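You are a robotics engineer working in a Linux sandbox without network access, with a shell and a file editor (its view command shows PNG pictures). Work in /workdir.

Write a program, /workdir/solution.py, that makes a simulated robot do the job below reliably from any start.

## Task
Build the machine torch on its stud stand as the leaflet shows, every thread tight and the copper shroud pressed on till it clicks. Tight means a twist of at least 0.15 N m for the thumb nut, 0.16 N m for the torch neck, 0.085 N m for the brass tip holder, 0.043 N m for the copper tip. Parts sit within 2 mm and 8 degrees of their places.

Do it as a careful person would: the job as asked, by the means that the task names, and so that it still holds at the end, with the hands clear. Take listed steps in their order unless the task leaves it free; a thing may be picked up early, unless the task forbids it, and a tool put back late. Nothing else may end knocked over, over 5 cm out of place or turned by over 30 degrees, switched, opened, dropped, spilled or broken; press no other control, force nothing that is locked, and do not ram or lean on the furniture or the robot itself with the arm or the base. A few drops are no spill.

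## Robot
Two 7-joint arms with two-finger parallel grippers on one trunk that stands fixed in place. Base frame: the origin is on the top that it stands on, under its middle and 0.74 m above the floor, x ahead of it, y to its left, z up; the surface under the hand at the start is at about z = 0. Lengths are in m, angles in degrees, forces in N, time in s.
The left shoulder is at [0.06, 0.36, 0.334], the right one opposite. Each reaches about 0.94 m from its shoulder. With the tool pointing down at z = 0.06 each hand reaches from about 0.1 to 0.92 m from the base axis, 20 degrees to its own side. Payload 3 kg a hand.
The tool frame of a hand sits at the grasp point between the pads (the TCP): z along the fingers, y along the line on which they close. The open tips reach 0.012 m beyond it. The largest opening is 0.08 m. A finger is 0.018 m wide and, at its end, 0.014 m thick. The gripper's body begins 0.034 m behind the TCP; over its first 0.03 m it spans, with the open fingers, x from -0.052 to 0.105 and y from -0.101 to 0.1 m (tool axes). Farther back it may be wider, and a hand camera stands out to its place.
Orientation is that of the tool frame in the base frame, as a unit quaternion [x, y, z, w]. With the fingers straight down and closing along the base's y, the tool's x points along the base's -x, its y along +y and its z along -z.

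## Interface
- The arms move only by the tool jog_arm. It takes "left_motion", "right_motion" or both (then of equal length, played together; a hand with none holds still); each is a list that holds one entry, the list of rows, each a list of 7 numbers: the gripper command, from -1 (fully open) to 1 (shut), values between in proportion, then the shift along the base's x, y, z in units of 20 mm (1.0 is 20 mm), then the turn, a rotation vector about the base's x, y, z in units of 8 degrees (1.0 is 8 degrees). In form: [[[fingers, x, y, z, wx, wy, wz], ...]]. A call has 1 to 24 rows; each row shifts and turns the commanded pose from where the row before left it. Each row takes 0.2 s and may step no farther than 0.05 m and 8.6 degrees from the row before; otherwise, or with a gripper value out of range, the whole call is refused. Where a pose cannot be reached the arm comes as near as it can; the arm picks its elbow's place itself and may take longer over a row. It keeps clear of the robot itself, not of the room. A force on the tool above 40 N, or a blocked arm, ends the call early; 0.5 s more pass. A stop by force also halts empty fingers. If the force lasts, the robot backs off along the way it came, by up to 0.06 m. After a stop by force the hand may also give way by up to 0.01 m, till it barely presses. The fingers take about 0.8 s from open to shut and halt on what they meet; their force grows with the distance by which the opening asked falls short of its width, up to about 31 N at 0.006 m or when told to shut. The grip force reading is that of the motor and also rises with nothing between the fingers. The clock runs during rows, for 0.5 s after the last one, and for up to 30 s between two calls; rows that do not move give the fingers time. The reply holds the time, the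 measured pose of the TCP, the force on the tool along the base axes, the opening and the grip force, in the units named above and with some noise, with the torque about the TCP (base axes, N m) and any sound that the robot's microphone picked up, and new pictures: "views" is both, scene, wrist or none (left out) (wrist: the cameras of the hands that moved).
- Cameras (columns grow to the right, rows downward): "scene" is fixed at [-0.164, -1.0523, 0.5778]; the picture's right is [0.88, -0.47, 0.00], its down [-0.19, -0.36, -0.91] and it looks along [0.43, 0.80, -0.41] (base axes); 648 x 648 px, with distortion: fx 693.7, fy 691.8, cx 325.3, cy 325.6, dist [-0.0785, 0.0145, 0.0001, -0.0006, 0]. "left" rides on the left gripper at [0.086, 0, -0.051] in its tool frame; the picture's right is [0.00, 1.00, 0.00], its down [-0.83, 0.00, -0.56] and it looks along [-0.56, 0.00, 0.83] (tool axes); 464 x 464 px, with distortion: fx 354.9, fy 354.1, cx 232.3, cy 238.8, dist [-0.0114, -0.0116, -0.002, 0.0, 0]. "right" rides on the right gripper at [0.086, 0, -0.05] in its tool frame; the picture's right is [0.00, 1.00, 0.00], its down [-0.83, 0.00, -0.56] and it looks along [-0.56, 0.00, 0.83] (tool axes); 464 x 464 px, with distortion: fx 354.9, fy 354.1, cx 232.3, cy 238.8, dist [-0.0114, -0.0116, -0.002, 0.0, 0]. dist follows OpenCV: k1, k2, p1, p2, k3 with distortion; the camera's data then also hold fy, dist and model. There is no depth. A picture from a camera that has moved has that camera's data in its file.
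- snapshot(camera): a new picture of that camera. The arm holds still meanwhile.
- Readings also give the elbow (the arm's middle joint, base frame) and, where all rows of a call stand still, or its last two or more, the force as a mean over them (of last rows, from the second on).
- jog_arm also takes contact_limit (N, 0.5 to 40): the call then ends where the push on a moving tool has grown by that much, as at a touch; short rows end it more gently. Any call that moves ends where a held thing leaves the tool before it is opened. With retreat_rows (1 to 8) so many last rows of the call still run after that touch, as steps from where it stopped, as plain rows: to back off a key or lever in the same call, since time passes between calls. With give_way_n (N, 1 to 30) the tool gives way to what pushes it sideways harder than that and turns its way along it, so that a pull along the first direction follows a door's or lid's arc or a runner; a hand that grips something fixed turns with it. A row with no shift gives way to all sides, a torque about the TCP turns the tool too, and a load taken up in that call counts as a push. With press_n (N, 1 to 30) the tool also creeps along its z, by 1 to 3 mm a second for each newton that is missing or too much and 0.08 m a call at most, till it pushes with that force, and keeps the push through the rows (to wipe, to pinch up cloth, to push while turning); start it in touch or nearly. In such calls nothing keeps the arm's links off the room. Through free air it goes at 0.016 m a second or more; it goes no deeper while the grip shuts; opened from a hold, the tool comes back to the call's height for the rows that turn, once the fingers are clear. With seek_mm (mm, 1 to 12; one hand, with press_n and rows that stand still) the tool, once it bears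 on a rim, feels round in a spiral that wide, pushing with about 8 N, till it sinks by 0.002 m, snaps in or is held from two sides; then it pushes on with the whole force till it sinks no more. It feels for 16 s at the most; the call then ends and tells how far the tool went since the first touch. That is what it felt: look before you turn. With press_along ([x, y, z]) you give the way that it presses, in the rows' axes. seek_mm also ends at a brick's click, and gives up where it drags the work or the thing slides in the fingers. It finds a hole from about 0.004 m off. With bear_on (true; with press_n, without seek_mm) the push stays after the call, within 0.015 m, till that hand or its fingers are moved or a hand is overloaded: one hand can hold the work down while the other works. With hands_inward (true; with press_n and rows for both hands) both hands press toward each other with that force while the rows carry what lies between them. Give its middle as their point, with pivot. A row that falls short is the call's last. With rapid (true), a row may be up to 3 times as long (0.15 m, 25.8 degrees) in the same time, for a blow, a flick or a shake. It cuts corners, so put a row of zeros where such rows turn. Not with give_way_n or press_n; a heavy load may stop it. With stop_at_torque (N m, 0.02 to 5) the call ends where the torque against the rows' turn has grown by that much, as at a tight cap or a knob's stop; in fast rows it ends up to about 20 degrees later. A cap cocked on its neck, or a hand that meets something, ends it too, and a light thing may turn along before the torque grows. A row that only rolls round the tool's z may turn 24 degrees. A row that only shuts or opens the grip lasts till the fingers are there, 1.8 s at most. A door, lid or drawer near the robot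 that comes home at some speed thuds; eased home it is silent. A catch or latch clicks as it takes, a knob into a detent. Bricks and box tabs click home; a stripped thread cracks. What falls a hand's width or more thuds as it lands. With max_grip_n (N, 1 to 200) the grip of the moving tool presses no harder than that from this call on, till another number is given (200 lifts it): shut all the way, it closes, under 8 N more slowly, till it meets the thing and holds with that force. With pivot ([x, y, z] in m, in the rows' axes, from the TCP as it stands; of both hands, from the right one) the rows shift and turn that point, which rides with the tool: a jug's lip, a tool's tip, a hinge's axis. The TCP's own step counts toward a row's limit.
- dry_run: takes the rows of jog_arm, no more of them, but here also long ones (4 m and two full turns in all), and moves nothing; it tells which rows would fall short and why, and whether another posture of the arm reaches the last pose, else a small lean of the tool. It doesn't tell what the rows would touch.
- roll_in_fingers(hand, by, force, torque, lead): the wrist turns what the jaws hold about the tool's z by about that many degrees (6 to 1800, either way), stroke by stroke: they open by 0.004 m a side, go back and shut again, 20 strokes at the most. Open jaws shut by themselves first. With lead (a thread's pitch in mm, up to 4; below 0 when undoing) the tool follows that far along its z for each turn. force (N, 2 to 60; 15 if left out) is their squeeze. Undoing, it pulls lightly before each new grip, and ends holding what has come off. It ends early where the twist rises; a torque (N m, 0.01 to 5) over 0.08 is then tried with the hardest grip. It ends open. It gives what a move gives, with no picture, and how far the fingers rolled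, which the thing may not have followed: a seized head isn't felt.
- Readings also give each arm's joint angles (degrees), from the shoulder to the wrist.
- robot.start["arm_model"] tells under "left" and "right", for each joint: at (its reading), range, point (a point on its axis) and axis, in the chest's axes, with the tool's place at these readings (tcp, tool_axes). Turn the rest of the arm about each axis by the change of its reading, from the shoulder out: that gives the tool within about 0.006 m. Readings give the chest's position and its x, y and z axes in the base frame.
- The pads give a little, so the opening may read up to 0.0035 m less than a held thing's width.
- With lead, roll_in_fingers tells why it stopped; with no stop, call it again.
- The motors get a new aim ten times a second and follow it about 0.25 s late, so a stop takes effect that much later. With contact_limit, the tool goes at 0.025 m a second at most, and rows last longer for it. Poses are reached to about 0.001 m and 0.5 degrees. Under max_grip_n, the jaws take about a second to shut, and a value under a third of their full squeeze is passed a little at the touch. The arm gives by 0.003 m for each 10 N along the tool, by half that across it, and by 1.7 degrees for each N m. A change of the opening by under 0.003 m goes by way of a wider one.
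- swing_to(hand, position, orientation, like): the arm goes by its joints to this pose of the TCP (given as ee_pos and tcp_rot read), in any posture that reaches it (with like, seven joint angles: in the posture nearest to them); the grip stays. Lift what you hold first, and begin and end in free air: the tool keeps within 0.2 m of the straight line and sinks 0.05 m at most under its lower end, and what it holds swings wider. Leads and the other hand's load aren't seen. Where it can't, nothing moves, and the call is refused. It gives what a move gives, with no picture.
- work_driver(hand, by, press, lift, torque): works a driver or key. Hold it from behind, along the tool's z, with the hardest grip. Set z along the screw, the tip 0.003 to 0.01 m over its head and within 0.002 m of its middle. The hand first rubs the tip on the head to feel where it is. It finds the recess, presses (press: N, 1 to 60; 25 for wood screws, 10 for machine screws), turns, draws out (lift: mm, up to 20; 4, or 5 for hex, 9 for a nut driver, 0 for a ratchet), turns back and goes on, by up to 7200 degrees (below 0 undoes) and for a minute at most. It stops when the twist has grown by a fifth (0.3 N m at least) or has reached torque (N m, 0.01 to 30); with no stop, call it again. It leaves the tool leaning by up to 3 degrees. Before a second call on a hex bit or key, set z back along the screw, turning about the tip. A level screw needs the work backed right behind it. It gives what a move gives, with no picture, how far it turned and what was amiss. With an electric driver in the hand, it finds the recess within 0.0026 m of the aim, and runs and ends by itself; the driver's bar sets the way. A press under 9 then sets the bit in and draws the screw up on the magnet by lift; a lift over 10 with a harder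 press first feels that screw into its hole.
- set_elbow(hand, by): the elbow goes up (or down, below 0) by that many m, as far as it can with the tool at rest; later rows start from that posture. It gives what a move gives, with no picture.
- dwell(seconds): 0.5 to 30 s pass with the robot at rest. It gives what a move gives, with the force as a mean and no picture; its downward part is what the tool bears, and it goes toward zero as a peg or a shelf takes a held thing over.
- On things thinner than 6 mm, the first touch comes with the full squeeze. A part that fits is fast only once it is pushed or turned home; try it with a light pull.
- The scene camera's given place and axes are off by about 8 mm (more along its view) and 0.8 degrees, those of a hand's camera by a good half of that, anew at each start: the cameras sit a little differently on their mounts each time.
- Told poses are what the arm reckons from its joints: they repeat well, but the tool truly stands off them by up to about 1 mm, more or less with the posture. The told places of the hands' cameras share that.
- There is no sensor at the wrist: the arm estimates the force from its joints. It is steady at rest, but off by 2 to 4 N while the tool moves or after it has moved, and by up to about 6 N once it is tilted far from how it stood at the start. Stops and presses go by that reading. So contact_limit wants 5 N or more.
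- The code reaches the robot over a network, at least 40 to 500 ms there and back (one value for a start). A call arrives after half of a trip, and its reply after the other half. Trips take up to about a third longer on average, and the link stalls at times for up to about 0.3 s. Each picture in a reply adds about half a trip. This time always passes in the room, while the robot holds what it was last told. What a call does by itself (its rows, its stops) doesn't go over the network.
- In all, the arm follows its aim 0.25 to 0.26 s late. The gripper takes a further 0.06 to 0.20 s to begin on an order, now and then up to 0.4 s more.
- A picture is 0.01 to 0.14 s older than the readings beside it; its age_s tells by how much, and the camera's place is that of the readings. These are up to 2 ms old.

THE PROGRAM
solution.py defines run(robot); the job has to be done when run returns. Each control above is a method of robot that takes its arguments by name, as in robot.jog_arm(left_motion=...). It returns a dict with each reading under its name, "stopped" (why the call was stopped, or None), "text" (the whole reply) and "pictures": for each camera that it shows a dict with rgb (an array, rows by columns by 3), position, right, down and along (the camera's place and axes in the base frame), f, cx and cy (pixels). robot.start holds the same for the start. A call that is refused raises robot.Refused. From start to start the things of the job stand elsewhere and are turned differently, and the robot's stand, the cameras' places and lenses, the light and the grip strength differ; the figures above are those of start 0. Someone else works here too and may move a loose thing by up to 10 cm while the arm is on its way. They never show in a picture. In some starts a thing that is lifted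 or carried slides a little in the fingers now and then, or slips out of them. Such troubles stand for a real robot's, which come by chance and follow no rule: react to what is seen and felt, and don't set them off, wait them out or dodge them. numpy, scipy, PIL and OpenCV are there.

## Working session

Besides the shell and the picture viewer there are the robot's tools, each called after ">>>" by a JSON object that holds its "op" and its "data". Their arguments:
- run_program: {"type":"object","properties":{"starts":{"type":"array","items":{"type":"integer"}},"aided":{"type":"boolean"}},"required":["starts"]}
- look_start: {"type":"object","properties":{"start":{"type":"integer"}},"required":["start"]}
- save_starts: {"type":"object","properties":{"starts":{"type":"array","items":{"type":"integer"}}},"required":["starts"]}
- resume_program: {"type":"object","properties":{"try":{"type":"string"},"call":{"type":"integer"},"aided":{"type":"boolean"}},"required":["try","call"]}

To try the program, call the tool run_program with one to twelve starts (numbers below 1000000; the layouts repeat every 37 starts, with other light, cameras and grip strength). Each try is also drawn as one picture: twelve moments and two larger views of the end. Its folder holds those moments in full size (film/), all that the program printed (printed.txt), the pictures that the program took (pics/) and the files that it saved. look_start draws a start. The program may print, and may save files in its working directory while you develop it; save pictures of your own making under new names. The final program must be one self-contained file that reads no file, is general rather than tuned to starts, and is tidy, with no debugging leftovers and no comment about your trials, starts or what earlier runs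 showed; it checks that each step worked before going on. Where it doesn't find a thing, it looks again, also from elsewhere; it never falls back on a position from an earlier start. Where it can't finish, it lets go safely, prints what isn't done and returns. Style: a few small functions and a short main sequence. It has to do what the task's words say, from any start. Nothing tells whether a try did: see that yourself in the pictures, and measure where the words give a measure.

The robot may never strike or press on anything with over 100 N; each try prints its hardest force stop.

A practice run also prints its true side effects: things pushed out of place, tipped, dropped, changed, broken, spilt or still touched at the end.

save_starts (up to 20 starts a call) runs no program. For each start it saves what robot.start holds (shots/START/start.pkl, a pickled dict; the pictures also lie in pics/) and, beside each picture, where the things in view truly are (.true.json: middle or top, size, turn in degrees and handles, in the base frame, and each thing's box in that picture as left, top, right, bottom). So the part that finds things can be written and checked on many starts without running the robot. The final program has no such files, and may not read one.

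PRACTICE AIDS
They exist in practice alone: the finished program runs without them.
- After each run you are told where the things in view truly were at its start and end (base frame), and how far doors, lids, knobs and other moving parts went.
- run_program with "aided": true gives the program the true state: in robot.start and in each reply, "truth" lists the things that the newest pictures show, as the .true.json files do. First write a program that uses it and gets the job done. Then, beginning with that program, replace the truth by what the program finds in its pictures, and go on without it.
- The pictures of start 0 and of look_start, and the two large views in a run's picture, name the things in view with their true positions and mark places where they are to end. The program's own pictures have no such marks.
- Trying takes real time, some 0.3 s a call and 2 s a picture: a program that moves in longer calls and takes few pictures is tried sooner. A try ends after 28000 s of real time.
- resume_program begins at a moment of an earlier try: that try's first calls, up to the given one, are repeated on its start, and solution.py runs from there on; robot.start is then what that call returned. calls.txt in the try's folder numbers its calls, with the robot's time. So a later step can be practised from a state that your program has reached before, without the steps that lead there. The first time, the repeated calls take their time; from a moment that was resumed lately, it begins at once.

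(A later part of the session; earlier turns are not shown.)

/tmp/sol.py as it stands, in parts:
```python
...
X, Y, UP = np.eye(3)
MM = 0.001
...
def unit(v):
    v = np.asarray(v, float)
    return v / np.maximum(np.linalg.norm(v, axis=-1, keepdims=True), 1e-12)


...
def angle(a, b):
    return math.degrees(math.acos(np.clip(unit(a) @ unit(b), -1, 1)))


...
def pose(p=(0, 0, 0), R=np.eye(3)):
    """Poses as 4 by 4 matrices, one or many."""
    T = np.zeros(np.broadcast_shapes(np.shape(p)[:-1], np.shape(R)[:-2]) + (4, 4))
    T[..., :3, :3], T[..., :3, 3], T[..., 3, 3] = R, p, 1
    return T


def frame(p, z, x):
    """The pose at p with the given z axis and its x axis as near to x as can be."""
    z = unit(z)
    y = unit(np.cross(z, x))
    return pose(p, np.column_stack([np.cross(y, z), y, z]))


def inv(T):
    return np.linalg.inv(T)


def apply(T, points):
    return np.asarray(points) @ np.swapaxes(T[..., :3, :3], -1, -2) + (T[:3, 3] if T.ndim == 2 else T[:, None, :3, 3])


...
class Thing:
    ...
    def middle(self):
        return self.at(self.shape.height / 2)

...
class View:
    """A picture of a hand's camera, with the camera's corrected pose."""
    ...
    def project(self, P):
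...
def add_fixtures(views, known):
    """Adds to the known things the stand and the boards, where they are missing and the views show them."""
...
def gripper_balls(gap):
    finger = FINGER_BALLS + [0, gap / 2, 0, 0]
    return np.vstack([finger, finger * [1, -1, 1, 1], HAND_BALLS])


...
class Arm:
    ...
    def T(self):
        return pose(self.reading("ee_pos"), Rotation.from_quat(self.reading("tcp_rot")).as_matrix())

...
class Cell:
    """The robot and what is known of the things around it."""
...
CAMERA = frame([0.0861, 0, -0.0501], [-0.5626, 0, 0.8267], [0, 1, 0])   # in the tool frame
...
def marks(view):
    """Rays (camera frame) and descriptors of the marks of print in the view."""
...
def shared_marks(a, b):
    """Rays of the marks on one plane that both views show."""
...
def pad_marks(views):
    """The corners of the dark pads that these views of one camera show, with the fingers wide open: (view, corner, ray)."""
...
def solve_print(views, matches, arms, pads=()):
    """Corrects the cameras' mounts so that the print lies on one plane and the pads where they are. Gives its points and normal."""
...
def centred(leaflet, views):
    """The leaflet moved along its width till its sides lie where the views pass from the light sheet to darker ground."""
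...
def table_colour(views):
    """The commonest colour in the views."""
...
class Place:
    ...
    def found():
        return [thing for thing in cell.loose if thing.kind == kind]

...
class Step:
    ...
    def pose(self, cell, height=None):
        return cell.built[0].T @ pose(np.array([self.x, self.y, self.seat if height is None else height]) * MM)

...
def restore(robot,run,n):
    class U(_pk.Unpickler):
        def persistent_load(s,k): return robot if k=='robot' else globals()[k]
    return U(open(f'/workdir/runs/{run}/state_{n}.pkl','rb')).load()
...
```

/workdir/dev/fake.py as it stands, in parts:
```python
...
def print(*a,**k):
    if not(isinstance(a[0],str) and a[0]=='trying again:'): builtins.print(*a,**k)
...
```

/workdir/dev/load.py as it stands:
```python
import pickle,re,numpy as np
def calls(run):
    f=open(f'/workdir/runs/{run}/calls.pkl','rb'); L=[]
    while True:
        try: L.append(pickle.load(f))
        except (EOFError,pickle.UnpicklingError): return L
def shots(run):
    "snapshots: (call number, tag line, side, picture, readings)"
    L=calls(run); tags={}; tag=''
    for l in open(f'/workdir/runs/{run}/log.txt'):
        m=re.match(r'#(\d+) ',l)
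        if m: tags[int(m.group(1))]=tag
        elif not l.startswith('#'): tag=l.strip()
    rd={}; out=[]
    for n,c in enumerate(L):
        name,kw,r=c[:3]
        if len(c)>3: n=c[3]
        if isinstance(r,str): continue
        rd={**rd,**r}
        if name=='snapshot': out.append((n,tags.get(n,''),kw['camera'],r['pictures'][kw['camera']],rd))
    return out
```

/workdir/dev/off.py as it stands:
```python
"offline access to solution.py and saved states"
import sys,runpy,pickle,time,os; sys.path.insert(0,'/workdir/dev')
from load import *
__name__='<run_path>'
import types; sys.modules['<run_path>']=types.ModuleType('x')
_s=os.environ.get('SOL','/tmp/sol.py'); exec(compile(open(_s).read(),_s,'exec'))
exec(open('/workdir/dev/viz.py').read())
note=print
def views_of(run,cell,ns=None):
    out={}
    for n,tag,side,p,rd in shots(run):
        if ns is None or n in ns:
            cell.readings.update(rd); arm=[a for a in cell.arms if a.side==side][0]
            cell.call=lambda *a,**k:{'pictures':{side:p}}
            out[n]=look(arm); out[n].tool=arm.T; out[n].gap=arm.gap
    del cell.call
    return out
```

View /tmp/s1.png

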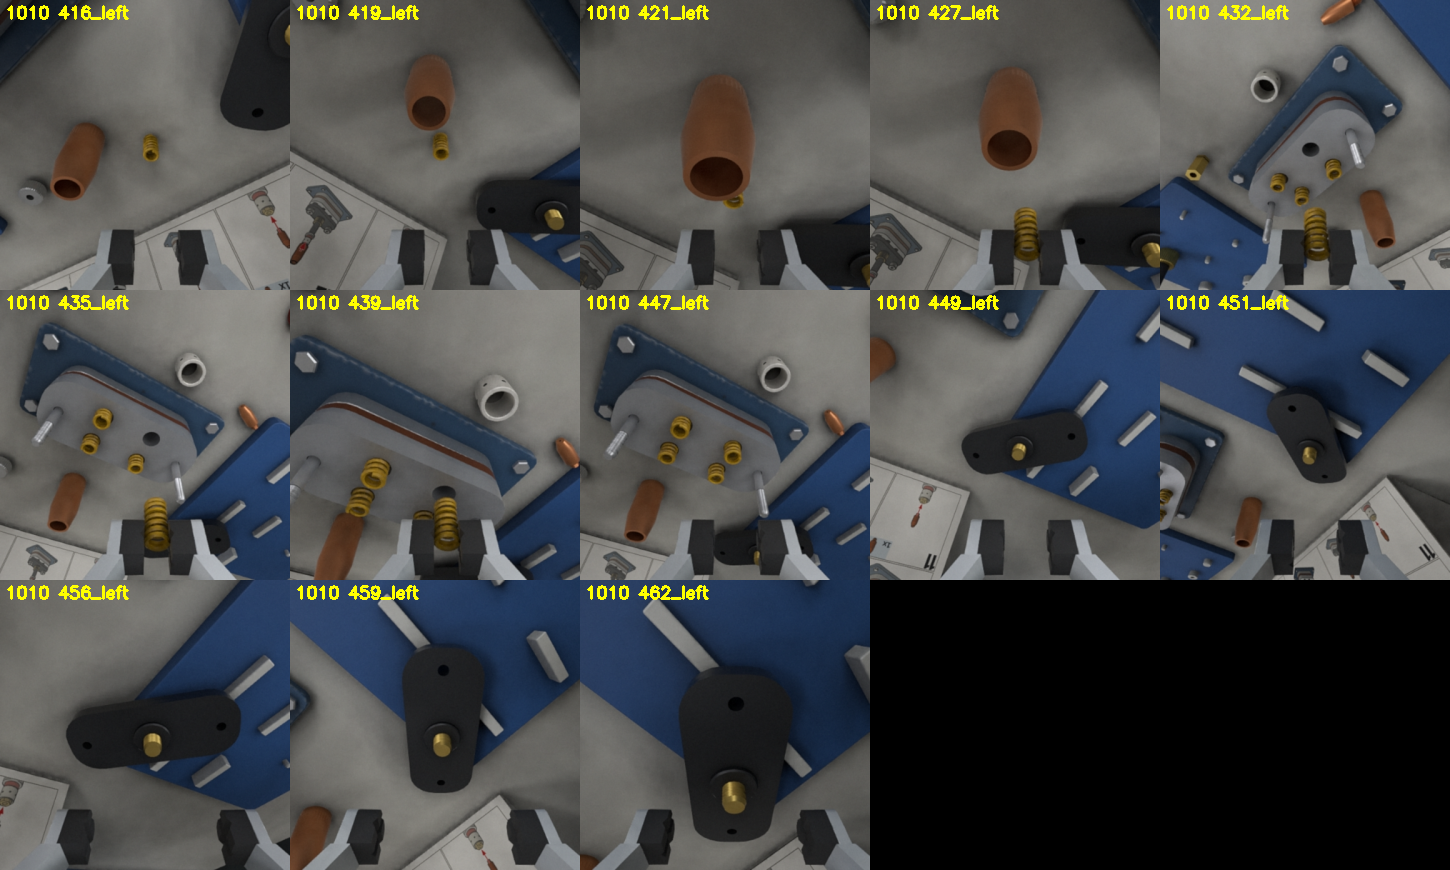

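```bash
cd /workdir && sed -n 1,175p src/e_eyes.py; sed -n 1,60p src/c_vision.py; sed -n 210,226p src/b_shapes.py; ls runs/035_start1010/pics | grep png | sort -n | head -30 | tr '\n' ' '; head -45 runs/035_start1010/calls.txt | tr '\n' ';'
```

```text
# ------------------------------------------------------------------ looking

CAMERA = frame([0.0861, 0, -0.0501], [-0.5626, 0, 0.8267], [0, 1, 0])   # in the tool frame
PAD_CORNERS = np.array([[11.3, -47.6, 8], [11.3, 47.6, 8]]) * MM       # the outer ones, with the fingers wide open
PAD_WEIGHT = 200                                                       # for how many marks of print each of them counts


def sight(bearing, dip):
    return heading(bearing) * math.cos(math.radians(dip)) - UP * math.sin(math.radians(dip))


def viewpoint(target, bearing, dip, distance, roll=0):
    """The tool pose whose camera looks at the target along that bearing and dip."""
    along = sight(bearing, dip)
    return frame(target - distance * along, along, turn(along, roll) @ heading(bearing + 90)) @ inv(CAMERA)


def look(arm):
    """A picture of the arm's camera, with the robot's own parts masked."""
    view = View(arm.cell.call("snapshot", camera=arm.side)["pictures"][arm.side], arm)
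    bodies = [each.body(each.q, each.gap, each.T) for each in arm.cell.arms]
    P = np.vstack([middles[0] for middles, _ in bodies] + [POST_BALLS[:, :3]])
    radii = np.concatenate([radii for _, radii in bodies] + [POST_BALLS[:, 3]])
    local = apply(inv(view.T), P)
    for i in np.argsort(-local[:, 2]):
        (x, y, depth), radius = local[i], radii[i]
        if depth > 1.3 * radius and max(abs(x), abs(y)) < 0.7 * depth + radius:
            centre = view.project(P[i]).round().astype(int).tolist()
            cv2.circle(view.robot, centre, round((radius + MM) * view.focal[0] / depth), round(depth / MM), -1)
    return view


def marks(view):
    """Rays (camera frame) and descriptors of the marks of print in the view."""
    green = cv2.GaussianBlur(view.rgb[..., 1].astype(np.float32), (0, 0), 0.7)
    grey = np.clip(green * 150 / np.percentile(green, 90), 0, 255).astype(np.uint8)
    points, descriptors = cv2.SIFT_create(contrastThreshold=0.02, enable_precise_upscale=True).detectAndCompute(
        grey, (view.robot == 9999).astype(np.uint8))
    if len(points) < 2:
        return np.zeros((0, 3)), np.zeros((0, 128), np.float32)
    return view.rays([p.pt for p in points]), descriptors


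def shared_marks(a, b):
    """Rays of the marks on one plane that both views show."""
    pairs = [(m[0].queryIdx, m[0].trainIdx) for m in cv2.BFMatcher().knnMatch(a[1], b[1], k=2)
             if len(m) == 2 and m[0].distance < 0.75 * m[1].distance]
    if len(pairs) < 20:
        return np.zeros((2, 0, 3))
    rays = np.array([a[0][[i for i, _ in pairs]], b[0][[j for _, j in pairs]]])
    good = cv2.findHomography(rays[0, :, :2].copy(), rays[1, :, :2].copy(), cv2.RANSAC, 1 / 355)[1][:, 0] > 0
    return rays[:, good & (good.sum() >= 18)]


def pad_marks(views):
    """The corners of the dark pads that these views of one camera show, with the fingers wide open: (view, corner, ray)."""
    view, shifts = views[0], grid(*[np.arange(-11, 11, 0.25)] * 2)
    shade = cv2.GaussianBlur(np.log(np.sort([each.rgb[..., 1] for each in views], axis=0)[-2] + np.float32(10)), (0, 0), 0.7)
    for corner, side in zip(PAD_CORNERS, (-Y, Y)):
        contrast = 1
        for along, outward in ((side, UP), (2.5 * UP, side)):
            P = corner - np.outer(range(1, 7), along) * MM
            light, dark = (view.project(apply(view.tool, P + k * MM * outward)) + shifts[:, None] for k in (0.3, -0.3))
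            contrast *= (sample(shade, light) - sample(shade, dark)).mean(1).clip(0)
        xy = view.project(apply(view.tool, corner)) + shifts[contrast.argmax()]
        note('   pad', view.arm.side, xy.round(), shifts[contrast.argmax()], round(float(contrast.max()), 3))
        if contrast.max() > 0.05 and 2 < xy[0] < view.size - 3:
            yield view, corner, view.rays(xy)


def solve_print(views, matches, arms, pads=()):
    """Corrects the cameras' mounts so that the print lies on one plane and the pads where they are. Gives its points and normal."""
    def misses(P, camera, rays):
        seen = apply(inv(camera), P)
        return 355 * (seen[:, :2] / seen[:, 2:] - rays[:, :2]).ravel()

    def on_plane(x):
        mounts = {arm: nudged(np.eye(4), x[6 * k:6 * k + 6]) for k, arm in enumerate(arms)}
        cameras = [view.told @ mounts[view.arm] for view in views]
        points, errors = [], [x[:12] / np.tile(np.repeat([0.01, 0.02], 3), 2)]
        for i, j, (a, b) in matches:
            rays, eye = a @ cameras[i][:3, :3].T, cameras[i][:3, 3]
            points.append(eye + rays * ((1 - eye @ x[12:]) / (rays @ x[12:]))[:, None])
            errors.append(misses(points[-1], cameras[j], b) * min(1, 6 / math.sqrt(len(a))))
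        for view, corner, ray in pads:
            errors += [misses(apply(view.tool, [corner]), view.told @ mounts[view.arm], ray)] * PAD_WEIGHT
        return np.concatenate(errors), np.vstack(points), mounts

    x = least_squares(lambda x: on_plane(x)[0], np.r_[np.zeros(12), 1.9, 0, -1], loss="soft_l1", x_scale="jac").x
    _, points, mounts = on_plane(x)
    for arm in arms:
        arm.mount = mounts[arm]
    for view in views:
        view.T = view.told @ view.arm.mount
    return points, unit(x[12:])


def centred(leaflet, views):
    """The leaflet moved along its width till its sides lie where the views pass from the light sheet to darker ground."""
    shifts = np.arange(-30, 70) * MM
    steps = grid(np.linspace(0, 0.13, 14), shifts, [0]).reshape(14, -1, 3)
    contrast = 0
    for view in views:
        shade = np.log(view.rgb[..., 1] + np.float32(10))
        for side in (-Y, Y):
            light, dark = (apply(leaflet.T, steps + (0.21 + k * MM) * side) for k in (-1.5, 1.5))
            contrast += (view.shows(dark) * (sample(shade, view.project(light)) - sample(shade, view.project(dark)))).sum(0)
    note('   centred', shifts[contrast.argmax()], np.sort(contrast)[[-1, -8]].round())
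    return Thing("leaflet", leaflet.T @ pose(shifts[contrast.argmax()] * Y))


def read_leaflet(cell):
    """Both cameras look at the leaflet from all round: that tells how they sit on the hands, and where it stands."""
    views, found, matches = [], [], []
    target = np.array([0.58, 0.0, 0.12])
    for arm in cell.arms:
        arm.other.make_room(target)
        outward = np.sign(arm.foot[1])
        for bearing, dip, distance, roll, aside in ((0, 40, 0.42, 0, 0), (-25, 40, 0.40, 70, 0), (10, 45, 0.27, 0, 0.08),
                                                    (-35, 45, 0.30, -70, -0.08), (0, 50, 0.26, 90, -0.08),
                                                    (20, 40, 0.38, -90, 0.05), (-10, 62, 0.3, 180, 0)):
            goals = [viewpoint(target + [0, aside * outward, 0], bearing * outward, dip + more, distance + back, roll * outward)
                     for more in (0, 10, 20) for back in (0, 0.05, 0.1)]
            if arm.go_to_any(goals, np.arange(9) / 2) is None:
                continue
            views.append(look(arm))
            found.append(marks(views[-1]))
            matches += [(len(found) - 1, j, shared_marks(found[-1], found[j])) for j in range(len(found) - 1)]
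            matches = [match for match in matches if match[2].size]
            if len(views) <= 3 and matches:
                rays = matches[-1][2][0] @ views[matches[-1][0]].T[:3, :3].T
                eye = views[matches[-1][0]].eye
                target[1] = np.median(eye[1] + rays[:, 1] * (target[0] - eye[0]) / rays[:, 0])
    if any(sum(views[i].arm is arm for i, _, _ in matches) < 4 for arm in cell.arms):
        raise Failed("the leaflet is not in sight")
    solve_print(views, matches, cell.arms)
    pads = [pad for arm in cell.arms for pad in pad_marks([view for view in views if view.arm is arm])]
    points, normal = solve_print(views, matches, cell.arms, pads)
    across = unit(np.cross(UP, normal))
    middle = np.median(points, axis=0)
    middle += across * (np.percentile(points @ across, [0.5, 99.5]).mean() - middle @ across)
    slope = np.cross(normal, across)
    return centred(Thing("leaflet", frame(middle + slope * (0.13 - middle[2]) / slope[2], normal, slope)), views)


def table_colour(views):
    """The commonest colour in the views."""
    rgb = np.concatenate([view.rgb[:340:4, ::4].reshape(-1, 3) for view in views]) + 1.0
    colour = np.median(rgb, axis=0)
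    for tolerance in (0.3, 0.15, 0.1, 0.07):
        off = np.log(rgb / colour)
        colour = np.median(rgb[(np.ptp(off, axis=1) < tolerance) & (np.abs(off[:, 1]) < 0.4)], axis=0)
    return colour


def look_at(arm, target, bearing, dip, distance):
    """A view of the target from about that side, as a list; empty if the arm finds no place for it."""
    options = grid(np.array([0, -25, 25]), np.array([0, -12, 12]), np.array([0, 0.04]), np.arange(0, 360, 45))
    goals = [viewpoint(target, bearing + b, dip + d, distance + back, roll) for b, d, back, roll in options]
    return [] if arm.go_to_any(goals, np.abs(options) @ [0.04, 0.08, 20, 0]) is None else [look(arm)]


def survey(cell, offset=0.0):
    """Pictures of the whole table top, in two rows."""
    stops = [(0.39, y, 0) for y in (0.08, 0.24, 0.4, 0.56)] + [(0.22, y, 180) for y in (0.64, 0.48, 0.32, 0.16, 0)]
    views = []
    for arm in sorted(cell.arms, key=lambda arm: -arm.q[0]):
        arm.other.make_room(arm.foot * 0.2 + 0.3 * X)
        own = [view for x, y, bearing in stops
               for view in look_at(arm, np.array([x, y * np.sign(arm.foot[1]) + offset, 0.01]), bearing, 66, 0.29)]
        arm.white = table_colour(own) if arm.white is None else arm.white
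        views += own
    return views


# ------------------------------------------------------------------ pictures

EDGE = 0.012   # the change of tone over a pixel that counts as half an edge
DETAIL = 1.5e-4
BLUR = 0.4 * MM
QUARTER = np.array([[0, 1], [-1, 0]], np.float32)


def sample(image, xy, how=cv2.INTER_LINEAR, border=cv2.BORDER_REPLICATE):
    """The image's values at the points (any leading shape)."""
    flat = np.asarray(xy, np.float32).reshape(-1, 2)
    places = np.resize(flat, (math.ceil(max(len(flat), 1) / 200), 200, 2))
    values = cv2.remap(image, places, None, how, borderMode=border)
    return values.reshape(-1, *image.shape[2:])[:len(flat)].reshape(*xy.shape[:-1], *image.shape[2:])


def pixels(image, xy):
    return sample(image, xy, cv2.INTER_NEAREST, cv2.BORDER_CONSTANT)


def hidden(P, eye, things):
    """Which of the points lie behind the things."""
    way, covered = unit(eye - P), np.zeros(len(P), bool)
    for thing in things:
        ahead = np.maximum(((thing.middle - P) * way).sum(1), 0)
        size = thing.shape.size
        if (np.linalg.norm(P + ahead[:, None] * way - thing.middle, axis=1) < size).any():
            ahead = np.maximum(ahead - size, 1.5 * MM)
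            for _ in range(10):
                distance = thing.distance(P + ahead[:, None] * way)
                covered |= distance < -0.2 * MM
                ahead += np.maximum(distance + 0.5 * MM, 1.5 * MM)
    return covered


class View:
    """A picture of a hand's camera, with the camera's corrected pose."""

    def __init__(self, picture, arm):
        self.arm, self.rgb = arm, picture["rgb"]
        self.told = frame(picture["position"], picture["along"], picture["right"])
        self.T, self.tool = self.told @ arm.mount, arm.T
        self.focal, self.centre = (picture["f"], picture["fy"]), (picture["cx"], picture["cy"])
        self.dist = [float(k) for k in picture["dist"]]
        self.size = self.rgb.shape[0]
        self.carried = arm.carried
        self.robot = np.full(self.rgb.shape[:2], 9999, np.uint16)   # how many mm away the robot's own body is

    @property
    def eye(self):
        return self.T[:3, 3]

    @cached_property
    def tones(self):
        """Lightness, red against green, and yellow against blue."""
        rgb = cv2.GaussianBlur(self.rgb.astype(np.float32) / np.float32(self.arm.white), (0, 0), 0.7)
        r, g, b = cv2.split(np.sqrt(rgb + np.float32(0.05)))
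        return cv2.merge([(r + g + b) / 3, 1.2 * (r - g), 1.2 * ((r + g) / 2 - b)])


def tube(colour, height, outside, bore):
    return Shape([rod(colour, 0, height, outside)], [hole(0, bore), hole(height, bore)])


def board(length, width, pegs, ribs=()):
    return Shape([slab("blue", 0, 11.8, length, width, 7)] + [rod("white", 11.8, 22, d, x=x, y=y) for x, y, d in pegs]
                 + [slab("white", 11.8, top, 8, 41, 0.5, x, y) for x, y, top in ribs])


SHAPES = {   # lengths in mm
    "plate board": board(261, 234, [(x, y, 6) for x in (-100.7, -50.7) for y in (-42.9, 27)],
                         [(x, y, top) for x in (24, 84) for y, top in ((77.5, 25), (-2.7, 19), (-82.8, 19))]),
    "neck board": board(201, 219, [(-69, 74.5, 14), (-9, 74.5, 17), (61, 44.7, 20.5), (-69, -0.5, 7), (-9, -0.5, 7),
                                   (-69, -75.5, 5), (-9, -75.5, 5.5), (61, -55.2, 11.5)]),
    "stand": Shape([slab("blue", 0, 8, 169.2, 79.2, 9), plate("steel", 8, 21.7)]
                   + [rod("steel", 21.7, 84.7, 5.9, x=x) for x in STUDS]
000_left.png 000_right.png 000_scene.png 006_left.png 009_left.png 011_left.png 014_left.png 019_left.png 024_left.png 028_left.png 039_right.png 042_right.png 045_right.png 047_right.png 052_right.png 057_right.png 061_right.png 065_right.png 067_right.png 070_right.png 072_right.png 075_right.png 077_right.png 080_right.png 082_right.png 086_right.png 096_left.png 098_left.png 101_left.png 103_left.png 1 2.2 s swing_to;2 5.0 s swing_to;3 6.9 s swing_to;4 9.3 s swing_to;5 9.6 s snapshot;6 12.0 s swing_to;7 12.3 s snapshot;8 14.9 s swing_to;9 15.2 s snapshot;10 17.8 s swing_to;11 18.1 s snapshot;12 20.6 s swing_to;13 22.7 s swing_to;14 23.8 s swing_to;15 24.1 s snapshot;16 27.2 s swing_to;17 29.7 s swing_to;18 30.9 s swing_to;19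 31.2 s snapshot;20 34.0 s swing_to;21 35.2 s swing_to;22 35.5 s snapshot;23 37.4 s swing_to;24 40.3 s swing_to;25 43.1 s swing_to;26 45.6 s swing_to;27 46.9 s swing_to;28 49.2 s swing_to;29 51.6 s swing_to;30 51.9 s snapshot;31 54.1 s swing_to;32 55.9 s swing_to;33 56.2 s snapshot;34 58.6 s swing_to;35 58.9 s snapshot;36 61.6 s swing_to;37 61.9 s snapshot;38 64.5 s swing_to;39 66.6 s swing_to;40 67.7 s swing_to;41 68.0 s snapshot;42 69.6 s swing_to;43 72.0 s swing_to;44 74.3 s swing_to;45 74.5 s snapshot;
```

```bash
cd /workdir && sed -n 175,260p src/e_eyes.py; grep -n "class Cell" -A95 src/d_arm.py | cut -d- -f2- ; grep -n "def body" -A14 src/d_arm.py; grep -n "def candidates" -A40 src/c_vision.py | cut -d- -f2-
```

```text
def look_across(arm):
    """A view with the hand rolled to one side, as a list; empty if there is no room for that."""
    q, aim = arm.q, arm.aim
    for degrees in (80, -80, 45, -45):
        aside = q + degrees * np.eye(7)[6]
        if arm.chain.slack(aside) > 4 and arm.margin(aside)[0] > -0.014 and arm.leg_is_clear(q, aside) and arm.travel(aside):
            view = look(arm)
            arm.travel(q)
            arm.slide(aim)
            return [view]
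    return []


def views_round(cell, point, distance, count=2, others=()):
    """Pictures of the point from different sides, taken by the arm that is best placed for it."""
    options = grid(np.arange(0, 360, 30), np.array([54, 66, 78]), np.array([0, 0.04, 0.12]), np.array([0, 180]))
    goals = np.array([viewpoint(point, bearing, dip, distance + back, roll) for bearing, dip, back, roll in options])
    probes = point + 0.01 * np.vstack([np.eye(3), -np.eye(3)[:2]])
    costs = options @ [0, 0.04, 25, 0.005] + [6 * hidden(probes, (goal @ CAMERA)[:3, 3], others).mean() for goal in goals]
    views, free = [], np.ones(len(options), bool)
    for arm in sorted(cell.arms, key=lambda arm: arm.unease(point)):
        arm.other.make_room(point)
        while len(views) < count and (k := arm.go_to_any(goals[free], costs[free])) is not None:
            views.append(look(arm))
            free &= np.abs((options[:, 0] - options[free][k, 0] + 180) % 360 - 180) > 75
        if len(views) == count:
            break
    return views


def refresh(cell, views, target=None):
    """Brings what is known of the loose parts up to date with the views."""
    for thing in sorted(cell.loose, key=lambda thing: thing is not target):
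        others = cell.around(thing)
        middles = [thing.T @ pose(thing.shape.middle)]
        if thing is target:
            middles += list(climb(thing.kind, thing.middle, [(view, view.unexplained(others)) for view in views], others))
        elif sum(view.outline(thing, others)[-1] > 0.6 for view in views) < 2:
            continue
        seen = settle_on(thing.kind, middles, views, others)
        if thing is target and seen.score < 0.45:
            rivals = candidates(thing.kind, views, [other for other in cell.things if other is not thing], 3)
            rivals = [rival for rival in rivals if np.linalg.norm(rival.middle - thing.middle) < 0.04 + thing.shape.size]
            seen = max([seen] + rivals, key=lambda option: option.score)
        if thing is target:
            seen = right_way_round(seen, views, others)
        note('   refresh', thing.kind, thing is target, round(seen.score, 2), (seen.middle * 1000).round(1), ((seen.middle - thing.middle) * 1000).round(1), round(angle(seen.axis, UP)), off_truth(cell, seen))
        if seen.score > (LIKELY if thing is target else FAINT):
            thing.T, thing.score = grounded(seen), seen.score
        else:
            cell.things.remove(thing)
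            cell.mistaken.append(thing)
            cell.last_seen = thing.middle * [1, 1, 0]
    take_stock(views, cell.things, cell.mistaken)


def inspect(cell, thing):
    """Measures a loose part from close by."""
    views = views_round(cell, thing.middle, 0.145 + thing.shape.size, 2, cell.around(thing))
    if len(views) < 2:
        raise Mishap(f"no hand gets a view of the {thing.kind}")
    refresh(cell, views, thing)
    if thing not in cell.things:
        raise Mishap(f"the {thing.kind} is not where it was")
382:class Cell:
    """The robot and what is known of the things around it."""

    def __init__(self, robot):
        self.robot, self.readings = robot, dict(robot.start)
        self.things = []        # all that is known to stand on the table
        self.built = []         # of these, the stand and the parts that are in their places
        self.in_work = None     # the part that is on its place but not yet checked or tight
        self.mistaken = []      # what a closer look did not bear out
        self.last_seen = None   # the place where a part went missing
        self.clicked = False    # whether a click was heard since a part began to go on
        self.mishaps = 0
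        self.arms = [Arm(self, "left"), Arm(self, "right")]
        feet = [np.column_stack([arm.chain.links(arm.q)[1][0, :4], LINK_RADII[:4]]) for arm in self.arms]
        self.fixed = np.vstack(feet + [POST_BALLS[:16]])   # balls of those parts of the robot that never move

    def call(self, name, **arguments):
        reply = getattr(self.robot, name)(**arguments)
        self.readings.update(reply)
        self.clicked = "snap" in str(reply.get("heard")) or "click" in str(reply.get("heard")) or self.clicked
        return reply

    @property
    def loose(self):
        return [thing for thing in self.things if thing.kind in PARTS and thing not in self.built]

    def whim(self, count):
        """Random costs that grow with the mishaps of the present step, so that a new try goes another way."""
        return np.random.default_rng(self.mishaps).random(count) * min(self.mishaps, 3)

    def around(self, thing):
        """The other things that are near enough to hide it."""
        return [other for other in self.things
                if other is not thing and other.distance(thing.middle[None], 0.3)[0] < 0.1 + thing.shape.size]

    def hand_gap(self, tools, gap, skip=(), within=0.012):
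        """How near a gripper with that opening comes to the table, the things and the robot's base, at each tool pose."""
        hand = gripper_balls(gap)
        P = hand[:, :3] @ np.swapaxes(tools[:, :3, :3], 1, 2) + tools[:, None, :3, 3]
        small, knuckles = hand[:, 3] < 0.01, (tools @ [0, 0, -0.027, 1])[:, :3]
        knuckles[:, 2] = np.maximum(knuckles[:, 2] - 0.095, 0)
        return np.minimum(within, np.min([
            (self.distance(P[:, small], skip, within + 0.007) - hand[small, 3]).min(1),
            (self.distance(P[:, ~small], skip, within + 0.06) - hand[~small, 3] + 0.04 * hand[~small, 2]).min(1),
            ball_gap(P[:, ~small], (hand[:, 3] + SHY)[~small], self.fixed[:, :3], self.fixed[:, 3]) - GUARD,
            *(np.linalg.norm(knuckles - arm.foot, axis=1) - KNUCKLE_GUARD for arm in self.arms)], axis=0))

    def elbow_room(self, P):
        """How far the points are from the nearest of the arms' feet and the post between them, seen from above."""
        return np.min([np.linalg.norm((P - foot)[..., :2], axis=-1) for foot in (self.arms[0].foot, self.arms[1].foot, 0 * X)], axis=0)

    def freedom(self, point):
        """A rating of the elbow room: a standing part needs less of it than one that lies."""
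        return np.interp(self.elbow_room(point), [0, 0.155, 0.21], [0, 15.5, 19])

    def distance(self, P, skip=(), within=0.05):
        """How far the points are from the table, the wall behind it and the things."""
        low, high = P.reshape(-1, 3).min(0) - within, P.reshape(-1, 3).max(0) + within
        gaps = [thing.distance(P, within) for thing in self.things
                if thing not in skip and (thing.box[0] < high).all() and (thing.box[1] > low).all()]
        return np.min(gaps + [P[..., 2], 0.74 - P[..., 0]], axis=0)
158:    def body(self, Q, gap, tool=None):
159-        """Middles and radii of the balls of the links and the gripper."""
160-        T, links = self.chain.links(Q)
161-        T = T if tool is None else tool[None]
162-        hand = gripper_balls(gap)
163-        middles = hand[:, :3] @ np.swapaxes(T[:, :3, :3], 1, 2) + T[:, None, :3, 3]
164-        return np.concatenate([links, middles], axis=1), np.r_[LINK_RADII, hand[:, 3]]
165-
166-    def robot_gap(self, Q, opening=None, other_q=None):
167-        """The gap to the robot's own body, for each posture."""
168-        P, r = self.body(Q, self.opening if opening is None else opening)
169-        big = r > 0.012
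170-        big[len(LINK_RADII):len(LINK_RADII) + 2 * len(FINGER_BALLS):6] = True
171-        P, r = P[:, big], (r + np.r_[0 * LINK_RADII, SHY])[big]
172-        theirs, their_r = self.other.body(self.other.q if other_q is None else other_q, self.other.opening)
398:def candidates(kind, views, known, tries):
    """Things of that kind that the views may show besides the known ones."""
    shape, sights = SHAPES[kind], {view: view.unexplained(known) for view in views}
    step = max(3 * MM, shape.width / 8)
    heights = [0.01] if kind in FIXTURES else np.arange(0.006, max(shape.height / 2, shape.width / 2) + 0.02, 0.01)
    eyes = np.array([view.eye for view in views])
    places = grid(np.arange(0.06, 0.62, step), np.arange(eyes[:, 1].min() - 0.2, eyes[:, 1].max() + 0.2, step), heights)
    places = places.astype(np.float32)
    for spot in islice(spots(shape, sights.items(), places), tries):
        close = nearest_views(views, spot)
        near = [thing for thing in known if thing.distance(spot[None], 0.2)[0] < 0.1 + shape.radius]
        yield settle_on(kind, climb(kind, spot, [(view, sights[view]) for view in close], near), close, near)


def lacking(kind, known):
    return COUNTS.get(kind, 1) - sum(thing.kind == kind for thing in known)


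def add_fixtures(views, known):
    """Adds to the known things the stand and the boards, where they are missing and the views show them."""
    for kind in (kind for kind in FIXTURES if lacking(kind, known)):
        best = Thing(kind, pose())
        for thing in candidates(kind, views, known, 10):
            best = max(best, thing, key=lambda option: option.score)
            if best.score > 0.5:
                break
        if best.score > SURE:
            known.append(best)


def take_stock(views, known, mistaken=()):
    """Adds to the known things those missing parts that the views show. Where kinds compete, the best fit wins."""
    def worth(thing):
        return thing.score / (1 + 0.5 * any(m.kind == thing.kind and apart(m.T, thing.T)[0] < 0.015 for m in mistaken))

    for group in (PLATES, LONG_PARTS, SMALL_PARTS, PARTS):
        found = [thing for kind in group if lacking(kind, known)
                 for thing in candidates(kind, views, known, lacking(kind, known) + 2 + 2 * (not SHAPES[kind].hues))]
        while found := [thing for thing in found if lacking(thing.kind, known) and worth(thing) > LIKELY]:
            known.append(max(found, key=worth))
            found.remove(known[-1])
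```

```bash
cd /workdir && sed -n 210,400p src/g_work.py; grep -n "^def gripper_balls" -B12 -A22 src/d_arm.py
```

```text
    raise Mishap(f"the {arm.load.kind} does not go on")


def blockers(cell, thing, seats):
    """The loose parts that keep this one from going to the seats, and else a plan to pick it."""
    found = in_the_way(cell, thing, -MM) + ([] if seats is None else in_the_way(cell, Thing(thing.kind, seats[0]), 4 * MM))
    found = [other for other in found if other is not thing]
    plan = None if found else plan_pick(cell, thing, seats, [thing])
    if found or plan:
        return found, plan
    places = np.array([thing.middle] + ([] if seats is None else [seats[0, :3, 3]]))
    near = sorted((other for other in cell.loose if other is not thing),
                  key=lambda other: other.distance(places, 0.2).min() - other.box[1][2] / 2)
    count = next((n for n in (1, 2, 4) if plan_pick(cell, thing, seats, [thing] + near[:n])), 0)
    return near[:count][::-1], None


def stroke(arm, thing, tool, shift):
    """Comes down behind the part, pushes it along and rises again."""
    arm.reach(shifted(tool, 0.03 * unit(arm.T[:3, 3] - tool[:3, 3])), contact_limit=12)
    arm.reach(tool, speed=0.1, contact_limit=10)
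    thing.T = shifted(thing.T, shift - RAKE_GAP * unit(shift))
    arm.slide(shifted(arm.aim, shift), speed=0.1, contact_limit=12)
    arm.slide(shifted(arm.aim, -2 * MM * unit(shift)))
    arm.slide(shifted(arm.aim, 0.05 * UP), speed=0.3)


def shove(cell, thing):
    """Pushes a part out of a nook with shut fingers. Tells whether it could."""
    plan = plan_shove(cell, thing)
    if plan is None:
        return False
    arm, posture, tool, shift = plan
    note('RAKE', 'shove', thing.kind, arm.side, (shift * 1000).round(), tool[:3, 0].round(2))
    arm.other.make_room(thing.middle)
    arm.set_fingers(0, max_grip_n=10)
    if not arm.travel(posture):
        raise Mishap(f"the hand finds no way behind the {thing.kind}")
    stroke(arm, thing, tool, shift)
    return True


def rake(cell, thing, waiting):
    """Draws a part away from the robot's base, where no hand can go, with the torch neck. Tells whether it could."""
    if any(other.kind == RAKE for other in (*cell.built, *waiting, thing)):
        return False
    neck = find(cell, RAKE)
    rakes, ideal = plan_rakes(cell, thing), Thing(RAKE, inv(pose([0, 0, 0.066], DOWN)))
    seats = next((stroke[0] for stroke in rakes if any(way_to_rake(arm, ideal, [stroke]) for arm in cell.arms)), None)
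    if seats is None:
        return False
    arm = fetch(cell, neck, seats, (*waiting, thing))
    way = way_to_rake(arm, arm.load, rakes)
    if way is None:
        arm = hand_over(arm, seats)
        way = way_to_rake(arm, arm.load, rakes)
    arm.other.make_room(thing.middle)
    if way is None or not arm.travel(way[0]):
        raise Mishap(f"the hand finds no way behind the {thing.kind}")
    _, seat, shift = way
    note('RAKE', thing.kind, arm.side, arm.q.round(), (shift * 1000).round(), round(angle(seat[:3, 2], UP)), round(float(tilt_of(arm.T))))
    check_grip(arm, look(arm))
    stroke(arm, thing, seat @ inv(arm.load.T), shift)
    check_grip(arm, look(arm), pushed=True)
    put_away(arm)
    return True


def dislodge(cell, thing, waiting):
    """Moves a part that cannot be taken up as it should be to a better spot. Gives it as it lies then."""
    plan = plan_pick(cell, thing, None, [thing])
    if not plan and cell.elbow_room(thing.middle) < 0.15 and rake(cell, thing, waiting):
        return thing
    plan = plan or plan_pick(cell, thing, None, [thing], scant=True)
    if plan:
        return put_away(pick(cell, thing, plan))
    if shove(cell, thing) or rake(cell, thing, waiting):
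        return thing
    raise Mishap(f"the hands have no room for the {thing.kind}")


def fetch(cell, thing, seats=None, waiting=()):
    """Takes the part up for the seats, after setting aside what is in its way. Gives the arm that holds it."""
    for _ in range(6):
        inspect(cell, thing)
        found, plan = blockers(cell, thing, seats)
        if plan:
            return pick(cell, thing, plan)
        found = [other for other in found if other not in waiting]
        note('ASIDE', (found + [thing])[0].kind, (found + [thing])[0].middle.round(3))
        if found:
            put_away(fetch(cell, found[0], None, (*waiting, thing)))
        else:
            thing = dislodge(cell, thing, waiting)
    raise Mishap(f"the {thing.kind} is shut in")


def lay_down(arm, seat):
    """Lowers the load till it bears on something. If that is well above the seat, it rises again and tells so."""
    start = arm.T
    arm.slide(shifted(seat, 0.012 * UP) @ inv(arm.load.T), speed=0.5, contact_limit=8)
    if arm.carried[0].T[2, 3] > seat[2, 3] + 0.025:
        arm.slide(start)
        return False
    sink(arm, seat, 6)
    return True


def put_away(arm):
    """Sets the load down on a free spot, level if the hand can do that. Gives it as it lies there."""
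    cell, kind = arm.cell, arm.load.kind
    hanging = Thing(kind, pose(arm.T[:3, 3], DOWN) @ arm.load.T)
    for resting in (levelled(hanging), hanging):
        tips = apply(resting.T @ inv(arm.load.T), [[-0.009, 0, 0.012], [0.009, 0, 0.012]])
        for seats in free_seats(cell, resting, min(resting.box[0][2], tips[:, 2].min() - 2 * MM)):
            arm.other.make_room(seats[0, :3, 3])
            for posture, seat in ways_to_put(arm, arm.load, seats, count=2):
                if arm.travel(posture) and lay_down(arm, seat):
                    cell.things.append(replace(let_go(arm), score=LIKELY))
                    return cell.things[-1]
    raise Mishap(f"the {arm.side} hand finds no place to lay the {kind} down")


def uncover(cell):
    """Sets aside the loose parts that lean, since they may lie on another, and looks where they were."""
    for thing in cell.loose:
        if thing in cell.things and thing.kind in PLATES + LONG_PARTS and angle(thing.axis, levelled(thing).axis) > 5:
            spot = thing.middle * [1, 1, 0]
            put_away(fetch(cell, thing))
            refresh(cell, views_round(cell, spot, 0.22, 3))


def search(cell, missing):
    """Looks for parts as long as some are missing: where one was lost, everywhere, under others."""
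    searches = [lambda: refresh(cell, views_round(cell, cell.last_seen, 0.3, 3))] * (cell.last_seen is not None)
    searches += [lambda: refresh(cell, survey(cell, 0.08)), lambda: uncover(cell),
                 lambda: refresh(cell, survey(cell, -0.04)), lambda: refresh(cell, survey(cell))]
    while searches and missing():
        searches.pop(0)()


def find(cell, kind):
    """The loose part of that kind that was seen best."""
    def found():
        return [thing for thing in cell.loose if thing.kind == kind]

    search(cell, lambda: not found())
    if not found():
        raise Failed(f"no {kind} is in sight")
    return max(found(), key=lambda thing: thing.score)
13-    balls((-6, 0, 6), (3, 7, 11), (9,), 3) + balls((-8, 0, 8), (0.5,), (11.5,), 0.5) + balls((-5, 5), (4, 10), (3, -4), 4.3)
14-    + balls((-4, 4), (12,), (-13,), 6.5) + balls((-4, 4), (16,), (-21,), 6.5) + balls((-4, 4), (20,), (-29,), 6.5))
15-POST_BALLS = np.array(balls((0,), (0,), (20, 60), 50) + balls((50,), (0,), (80,), 35)
16-                      + [ball for z in range(100, 800, 30) for ball in balls((12 - 0.22 * z,), (0,), (z,), 26)])
17-LINK_RADII = np.array([90, 98, 74, 74, 62, 62, 62, 60, 60, 60, 60, 60, 58, 58, 58, 43, 43, 43, 53, 56]) * MM
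18-GUARD = 0.014           # the robot lets its parts come no nearer to each other
19-KNUCKLE_GUARD = 0.141   # nor the roots of the fingers to the middle of an arm's foot
20-TRUNK_LINKS, WRIST_LINKS = 10, 15   # balls before the first never meet the table; the hand may meet them
21-ELBOWS = np.array([[-0.7 * bend, 15, bend, 120, 0, 50, 0] for bend in (0, -35, 35, -75, 75)]
22-                  + [[side * 10, 25, side * 10, 150, side * 145, -10, 0] for side in (-1, 1)])   # wrist turned over
23-
24-
25:def gripper_balls(gap):
26-    finger = FINGER_BALLS + [0, gap / 2, 0, 0]
27-    return np.vstack([finger, finger * [1, -1, 1, 1], HAND_BALLS])
28-
29-
30-SHY = 0.01 * (np.abs(gripper_balls(0)[:, 1]) > 0.07)   # the robot keeps the ends of a hand that much farther from itself
31-
32-
33-def ball_gap(a, ra, b, rb):
34-    """The least gap between two sets of balls, for each posture of a batch."""
35-    square = (a * a).sum(-1)[..., :, None] + (b * b).sum(-1)[..., None, :] - 2 * a @ np.swapaxes(b, -1, -2)
36-    return (np.sqrt(np.maximum(square, 0)) - ra[:, None] - rb).min(axis=(-1, -2))
37-
38-
39-class Chain:
40-    """The kinematics of one arm, for batches of postures (joint angles in degrees)."""
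41-
42-    def __init__(self, model, chest):
43-        self.zero = np.array(model["at"])
44-        self.low, self.high = np.array(model["range"]).T
45-        self.points = apply(chest, model["point"])
46-        self.axes = unit(np.array(model["axis"]) @ chest[:3, :3].T)
47-        x, _, z = np.array(model["tool_axes"])
```

```bash
cd /workdir && cat > dev/unaided.py <<'E'
"offline views from the pictures of a plain try"
exec(open('/workdir/dev/off.py').read())
import glob,json
def note(*a): pass
def off_truth(*a): return ''
def load_try(s,run='035'):
    old,_=restore(None,'033_start222',94); R=type('R',(),{'start':old.readings}); cell=Cell(R)
    P=sorted(glob.glob(f'/workdir/runs/{run}_start{s}/pics/*.png'),key=lambda f:int(os.path.basename(f).split('_')[0]))
    files={int(os.path.basename(f).split('_')[0]):f for f in P if not os.path.basename(f).startswith('000')}
    def view(n,gap=0.08):
        f=files[n]; j=json.load(open(f[:-3]+'json')); j['rgb']=cv2.imread(f)[...,::-1].copy()
        arm=cell.arms['right' in f]
        told=frame(j['position'],j['along'],j['right']); T=told@inv(CAMERA)
        cell.readings.update({arm.side+'_ee_pos':T[:3,3],arm.side+'_tcp_rot':Rotation.from_matrix(T[:3,:3]).as_quat(),arm.side+'_finger_gap':gap})
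        v=View(j,arm); h=gripper_balls(gap); Q=apply(T,h[:,:3]); local=apply(inv(v.T),Q)
        for i in np.argsort(-local[:,2]):
            (x,y,d),r=local[i],h[i,3]
            if d>1.3*r and max(abs(x),abs(y))<0.7*d+r:
                cv2.circle(v.robot,v.project(Q[i]).round().astype(int).tolist(),round((r+MM)*v.focal[0]/d),round(d/MM),-1)
        return v
    ns=sorted(files); views=[view(n) for n in ns[:14]]; found=[marks(v) for v in views]
    matches=[m for m in [(i,j,shared_marks(found[i],found[j])) for i in range(14) for j in range(i)] if m[2].size]
    solve_print(views,matches,cell.arms)
    pads=[pad for arm in cell.arms for pad in pad_marks([v for v in views if v.arm is arm])]
    points,normal=solve_print(views,matches,cell.arms,pads)
    across=unit(np.cross(UP,normal)); middle=np.median(points,axis=0); middle+=across*(np.percentile(points@across,[0.5,99.5]).mean()-middle@across); slope=np.cross(normal,across)
    leaflet=centred(Thing("leaflet",frame(middle+slope*(0.13-middle[2])/slope[2],normal,slope)),views)
    sv=[view(n) for n in ns[14:32]]
    for arm in cell.arms: arm.white=table_colour([v for v in sv if v.arm is arm])
    known=[leaflet]+[Thing("robot's foot",pose(arm.foot)) for arm in cell.arms]
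    return cell,view,ns,sv,known
E
cat > /tmp/t1.py <<'E'
exec(open('/workdir/dev/unaided.py').read())
for s in sys.argv[1:]:
    t0=time.time(); cell,view,ns,sv,known=load_try(s); add_fixtures(sv,known)
    print(s,[(t.kind,round(t.score,2),(t.middle*1000).round().tolist(),round(math.degrees(math.atan2(t.T[1,0],t.T[0,0])),1),round(angle(t.axis,UP),1)) for t in known[3:]],round(time.time()-t0),flush=True)
    pickle.dump([(t.kind,t.T,t.score) for t in known],open(f'/tmp/fx_{s}.pkl','wb'))
E
export OMP_NUM_THREADS=1; (timeout 280 python /tmp/t1.py 1010 1002 1000 1001 1003 1004 > /tmp/o1 2>&1 &  timeout 280 python /tmp/t1.py 1008 1007 1005 1006 1009 1011 > /tmp/o2 2>&1; wait); cat /tmp/o1 /tmp/o2
```

```text
1010 [('stand', np.float64(1.1), [290.0, -180.0, 43.0], 90.1, 0.0), ('neck board', np.float64(1.02), [301.0, -417.0, 11.0], -99.4, 0.0), ('plate board', np.float64(0.56), [343.0, 69.0, 12.0], -90.1, 0.0)] 14
1002 [('stand', np.float64(1.1), [290.0, 20.0, 41.0], 90.0, 0.0), ('neck board', np.float64(0.95), [340.0, -186.0, 10.0], -90.3, 0.0), ('plate board', np.float64(0.79), [342.0, 269.0, 12.0], -90.1, 0.0)] 13
1000 [('stand', np.float64(1.07), [290.0, 120.0, 42.0], 90.1, 0.0), ('neck board', np.float64(0.91), [239.0, -142.0, 10.0], -98.7, 0.0), ('plate board', np.float64(0.66), [342.0, 369.0, 12.0], -90.0, 0.0)] 11
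1001 [('stand', np.float64(1.11), [290.0, -130.0, 43.0], -89.9, 0.0), ('neck board', np.float64(0.94), [335.0, -348.0, 11.0], -90.1, 0.0), ('plate board', np.float64(0.58), [323.0, 170.0, 12.0], -93.7, 0.0)] 17
1003 [('stand', np.float64(1.06), [290.0, -130.0, 42.0], -90.1, 0.0), ('neck board', np.float64(0.88), [334.0, -349.0, 11.0], -90.0, 0.0), ('plate board', np.float64(0.7), [343.0, 120.0, 12.0], -90.0, 0.0)] 17
1004 [('stand', np.float64(0.86), [291.0, 20.0, 42.0], -89.9, 0.0), ('neck board', np.float64(0.81), [322.0, -217.0, 11.0], -68.2, 0.0), ('plate board', np.float64(0.63), [344.0, 269.0, 12.0], -89.8, 0.0)] 9
1008 [('stand', np.float64(1.05), [290.0, -181.0, 42.0], -90.1, 0.0), ('neck board', np.float64(0.75), [335.0, -400.0, 10.0], -90.1, 0.0), ('plate board', np.float64(0.72), [266.0, 123.0, 12.0], -98.8, 0.0)] 10
1007 [('stand', np.float64(0.94), [291.0, -79.0, 43.0], 90.1, 0.0), ('neck board', np.float64(0.71), [321.0, -300.0, 11.0], -92.2, 0.0), ('plate board', np.float64(0.68), [342.0, 169.0, 12.0], -89.7, 0.0)] 12
1005 [('stand', np.float64(0.84), [290.0, -80.0, 43.0], 90.0, 0.0), ('neck board', np.float64(0.94), [344.0, -297.0, 10.0], -93.0, 0.0), ('plate board', np.float64(0.61), [340.0, 149.0, 12.0], -81.5, 0.0)] 12
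1006 [('stand', np.float64(1.05), [290.0, 19.0, 42.0], 90.1, 0.0), ('neck board', np.float64(0.87), [324.0, -186.0, 10.0], -88.2, 0.0), ('plate board', np.float64(0.78), [342.0, 269.0, 12.0], -90.0, 0.0)] 14
1009 [('stand', np.float64(1.05), [290.0, -80.0, 42.0], -90.0, 0.0), ('neck board', np.float64(0.96), [321.0, -293.0, 10.0], -90.6, 0.0), ('plate board', np.float64(0.84), [312.0, 180.0, 12.0], -85.9, 0.0)] 10
1011 [('stand', np.float64(1.02), [289.0, 20.0, 42.0], -89.9, 0.0), ('neck board', np.float64(0.92), [337.0, -206.0, 11.0], -93.5, 0.0), ('plate board', np.float64(0.86), [291.0, 326.0, 12.0], -90.3, 0.0)] 10
```

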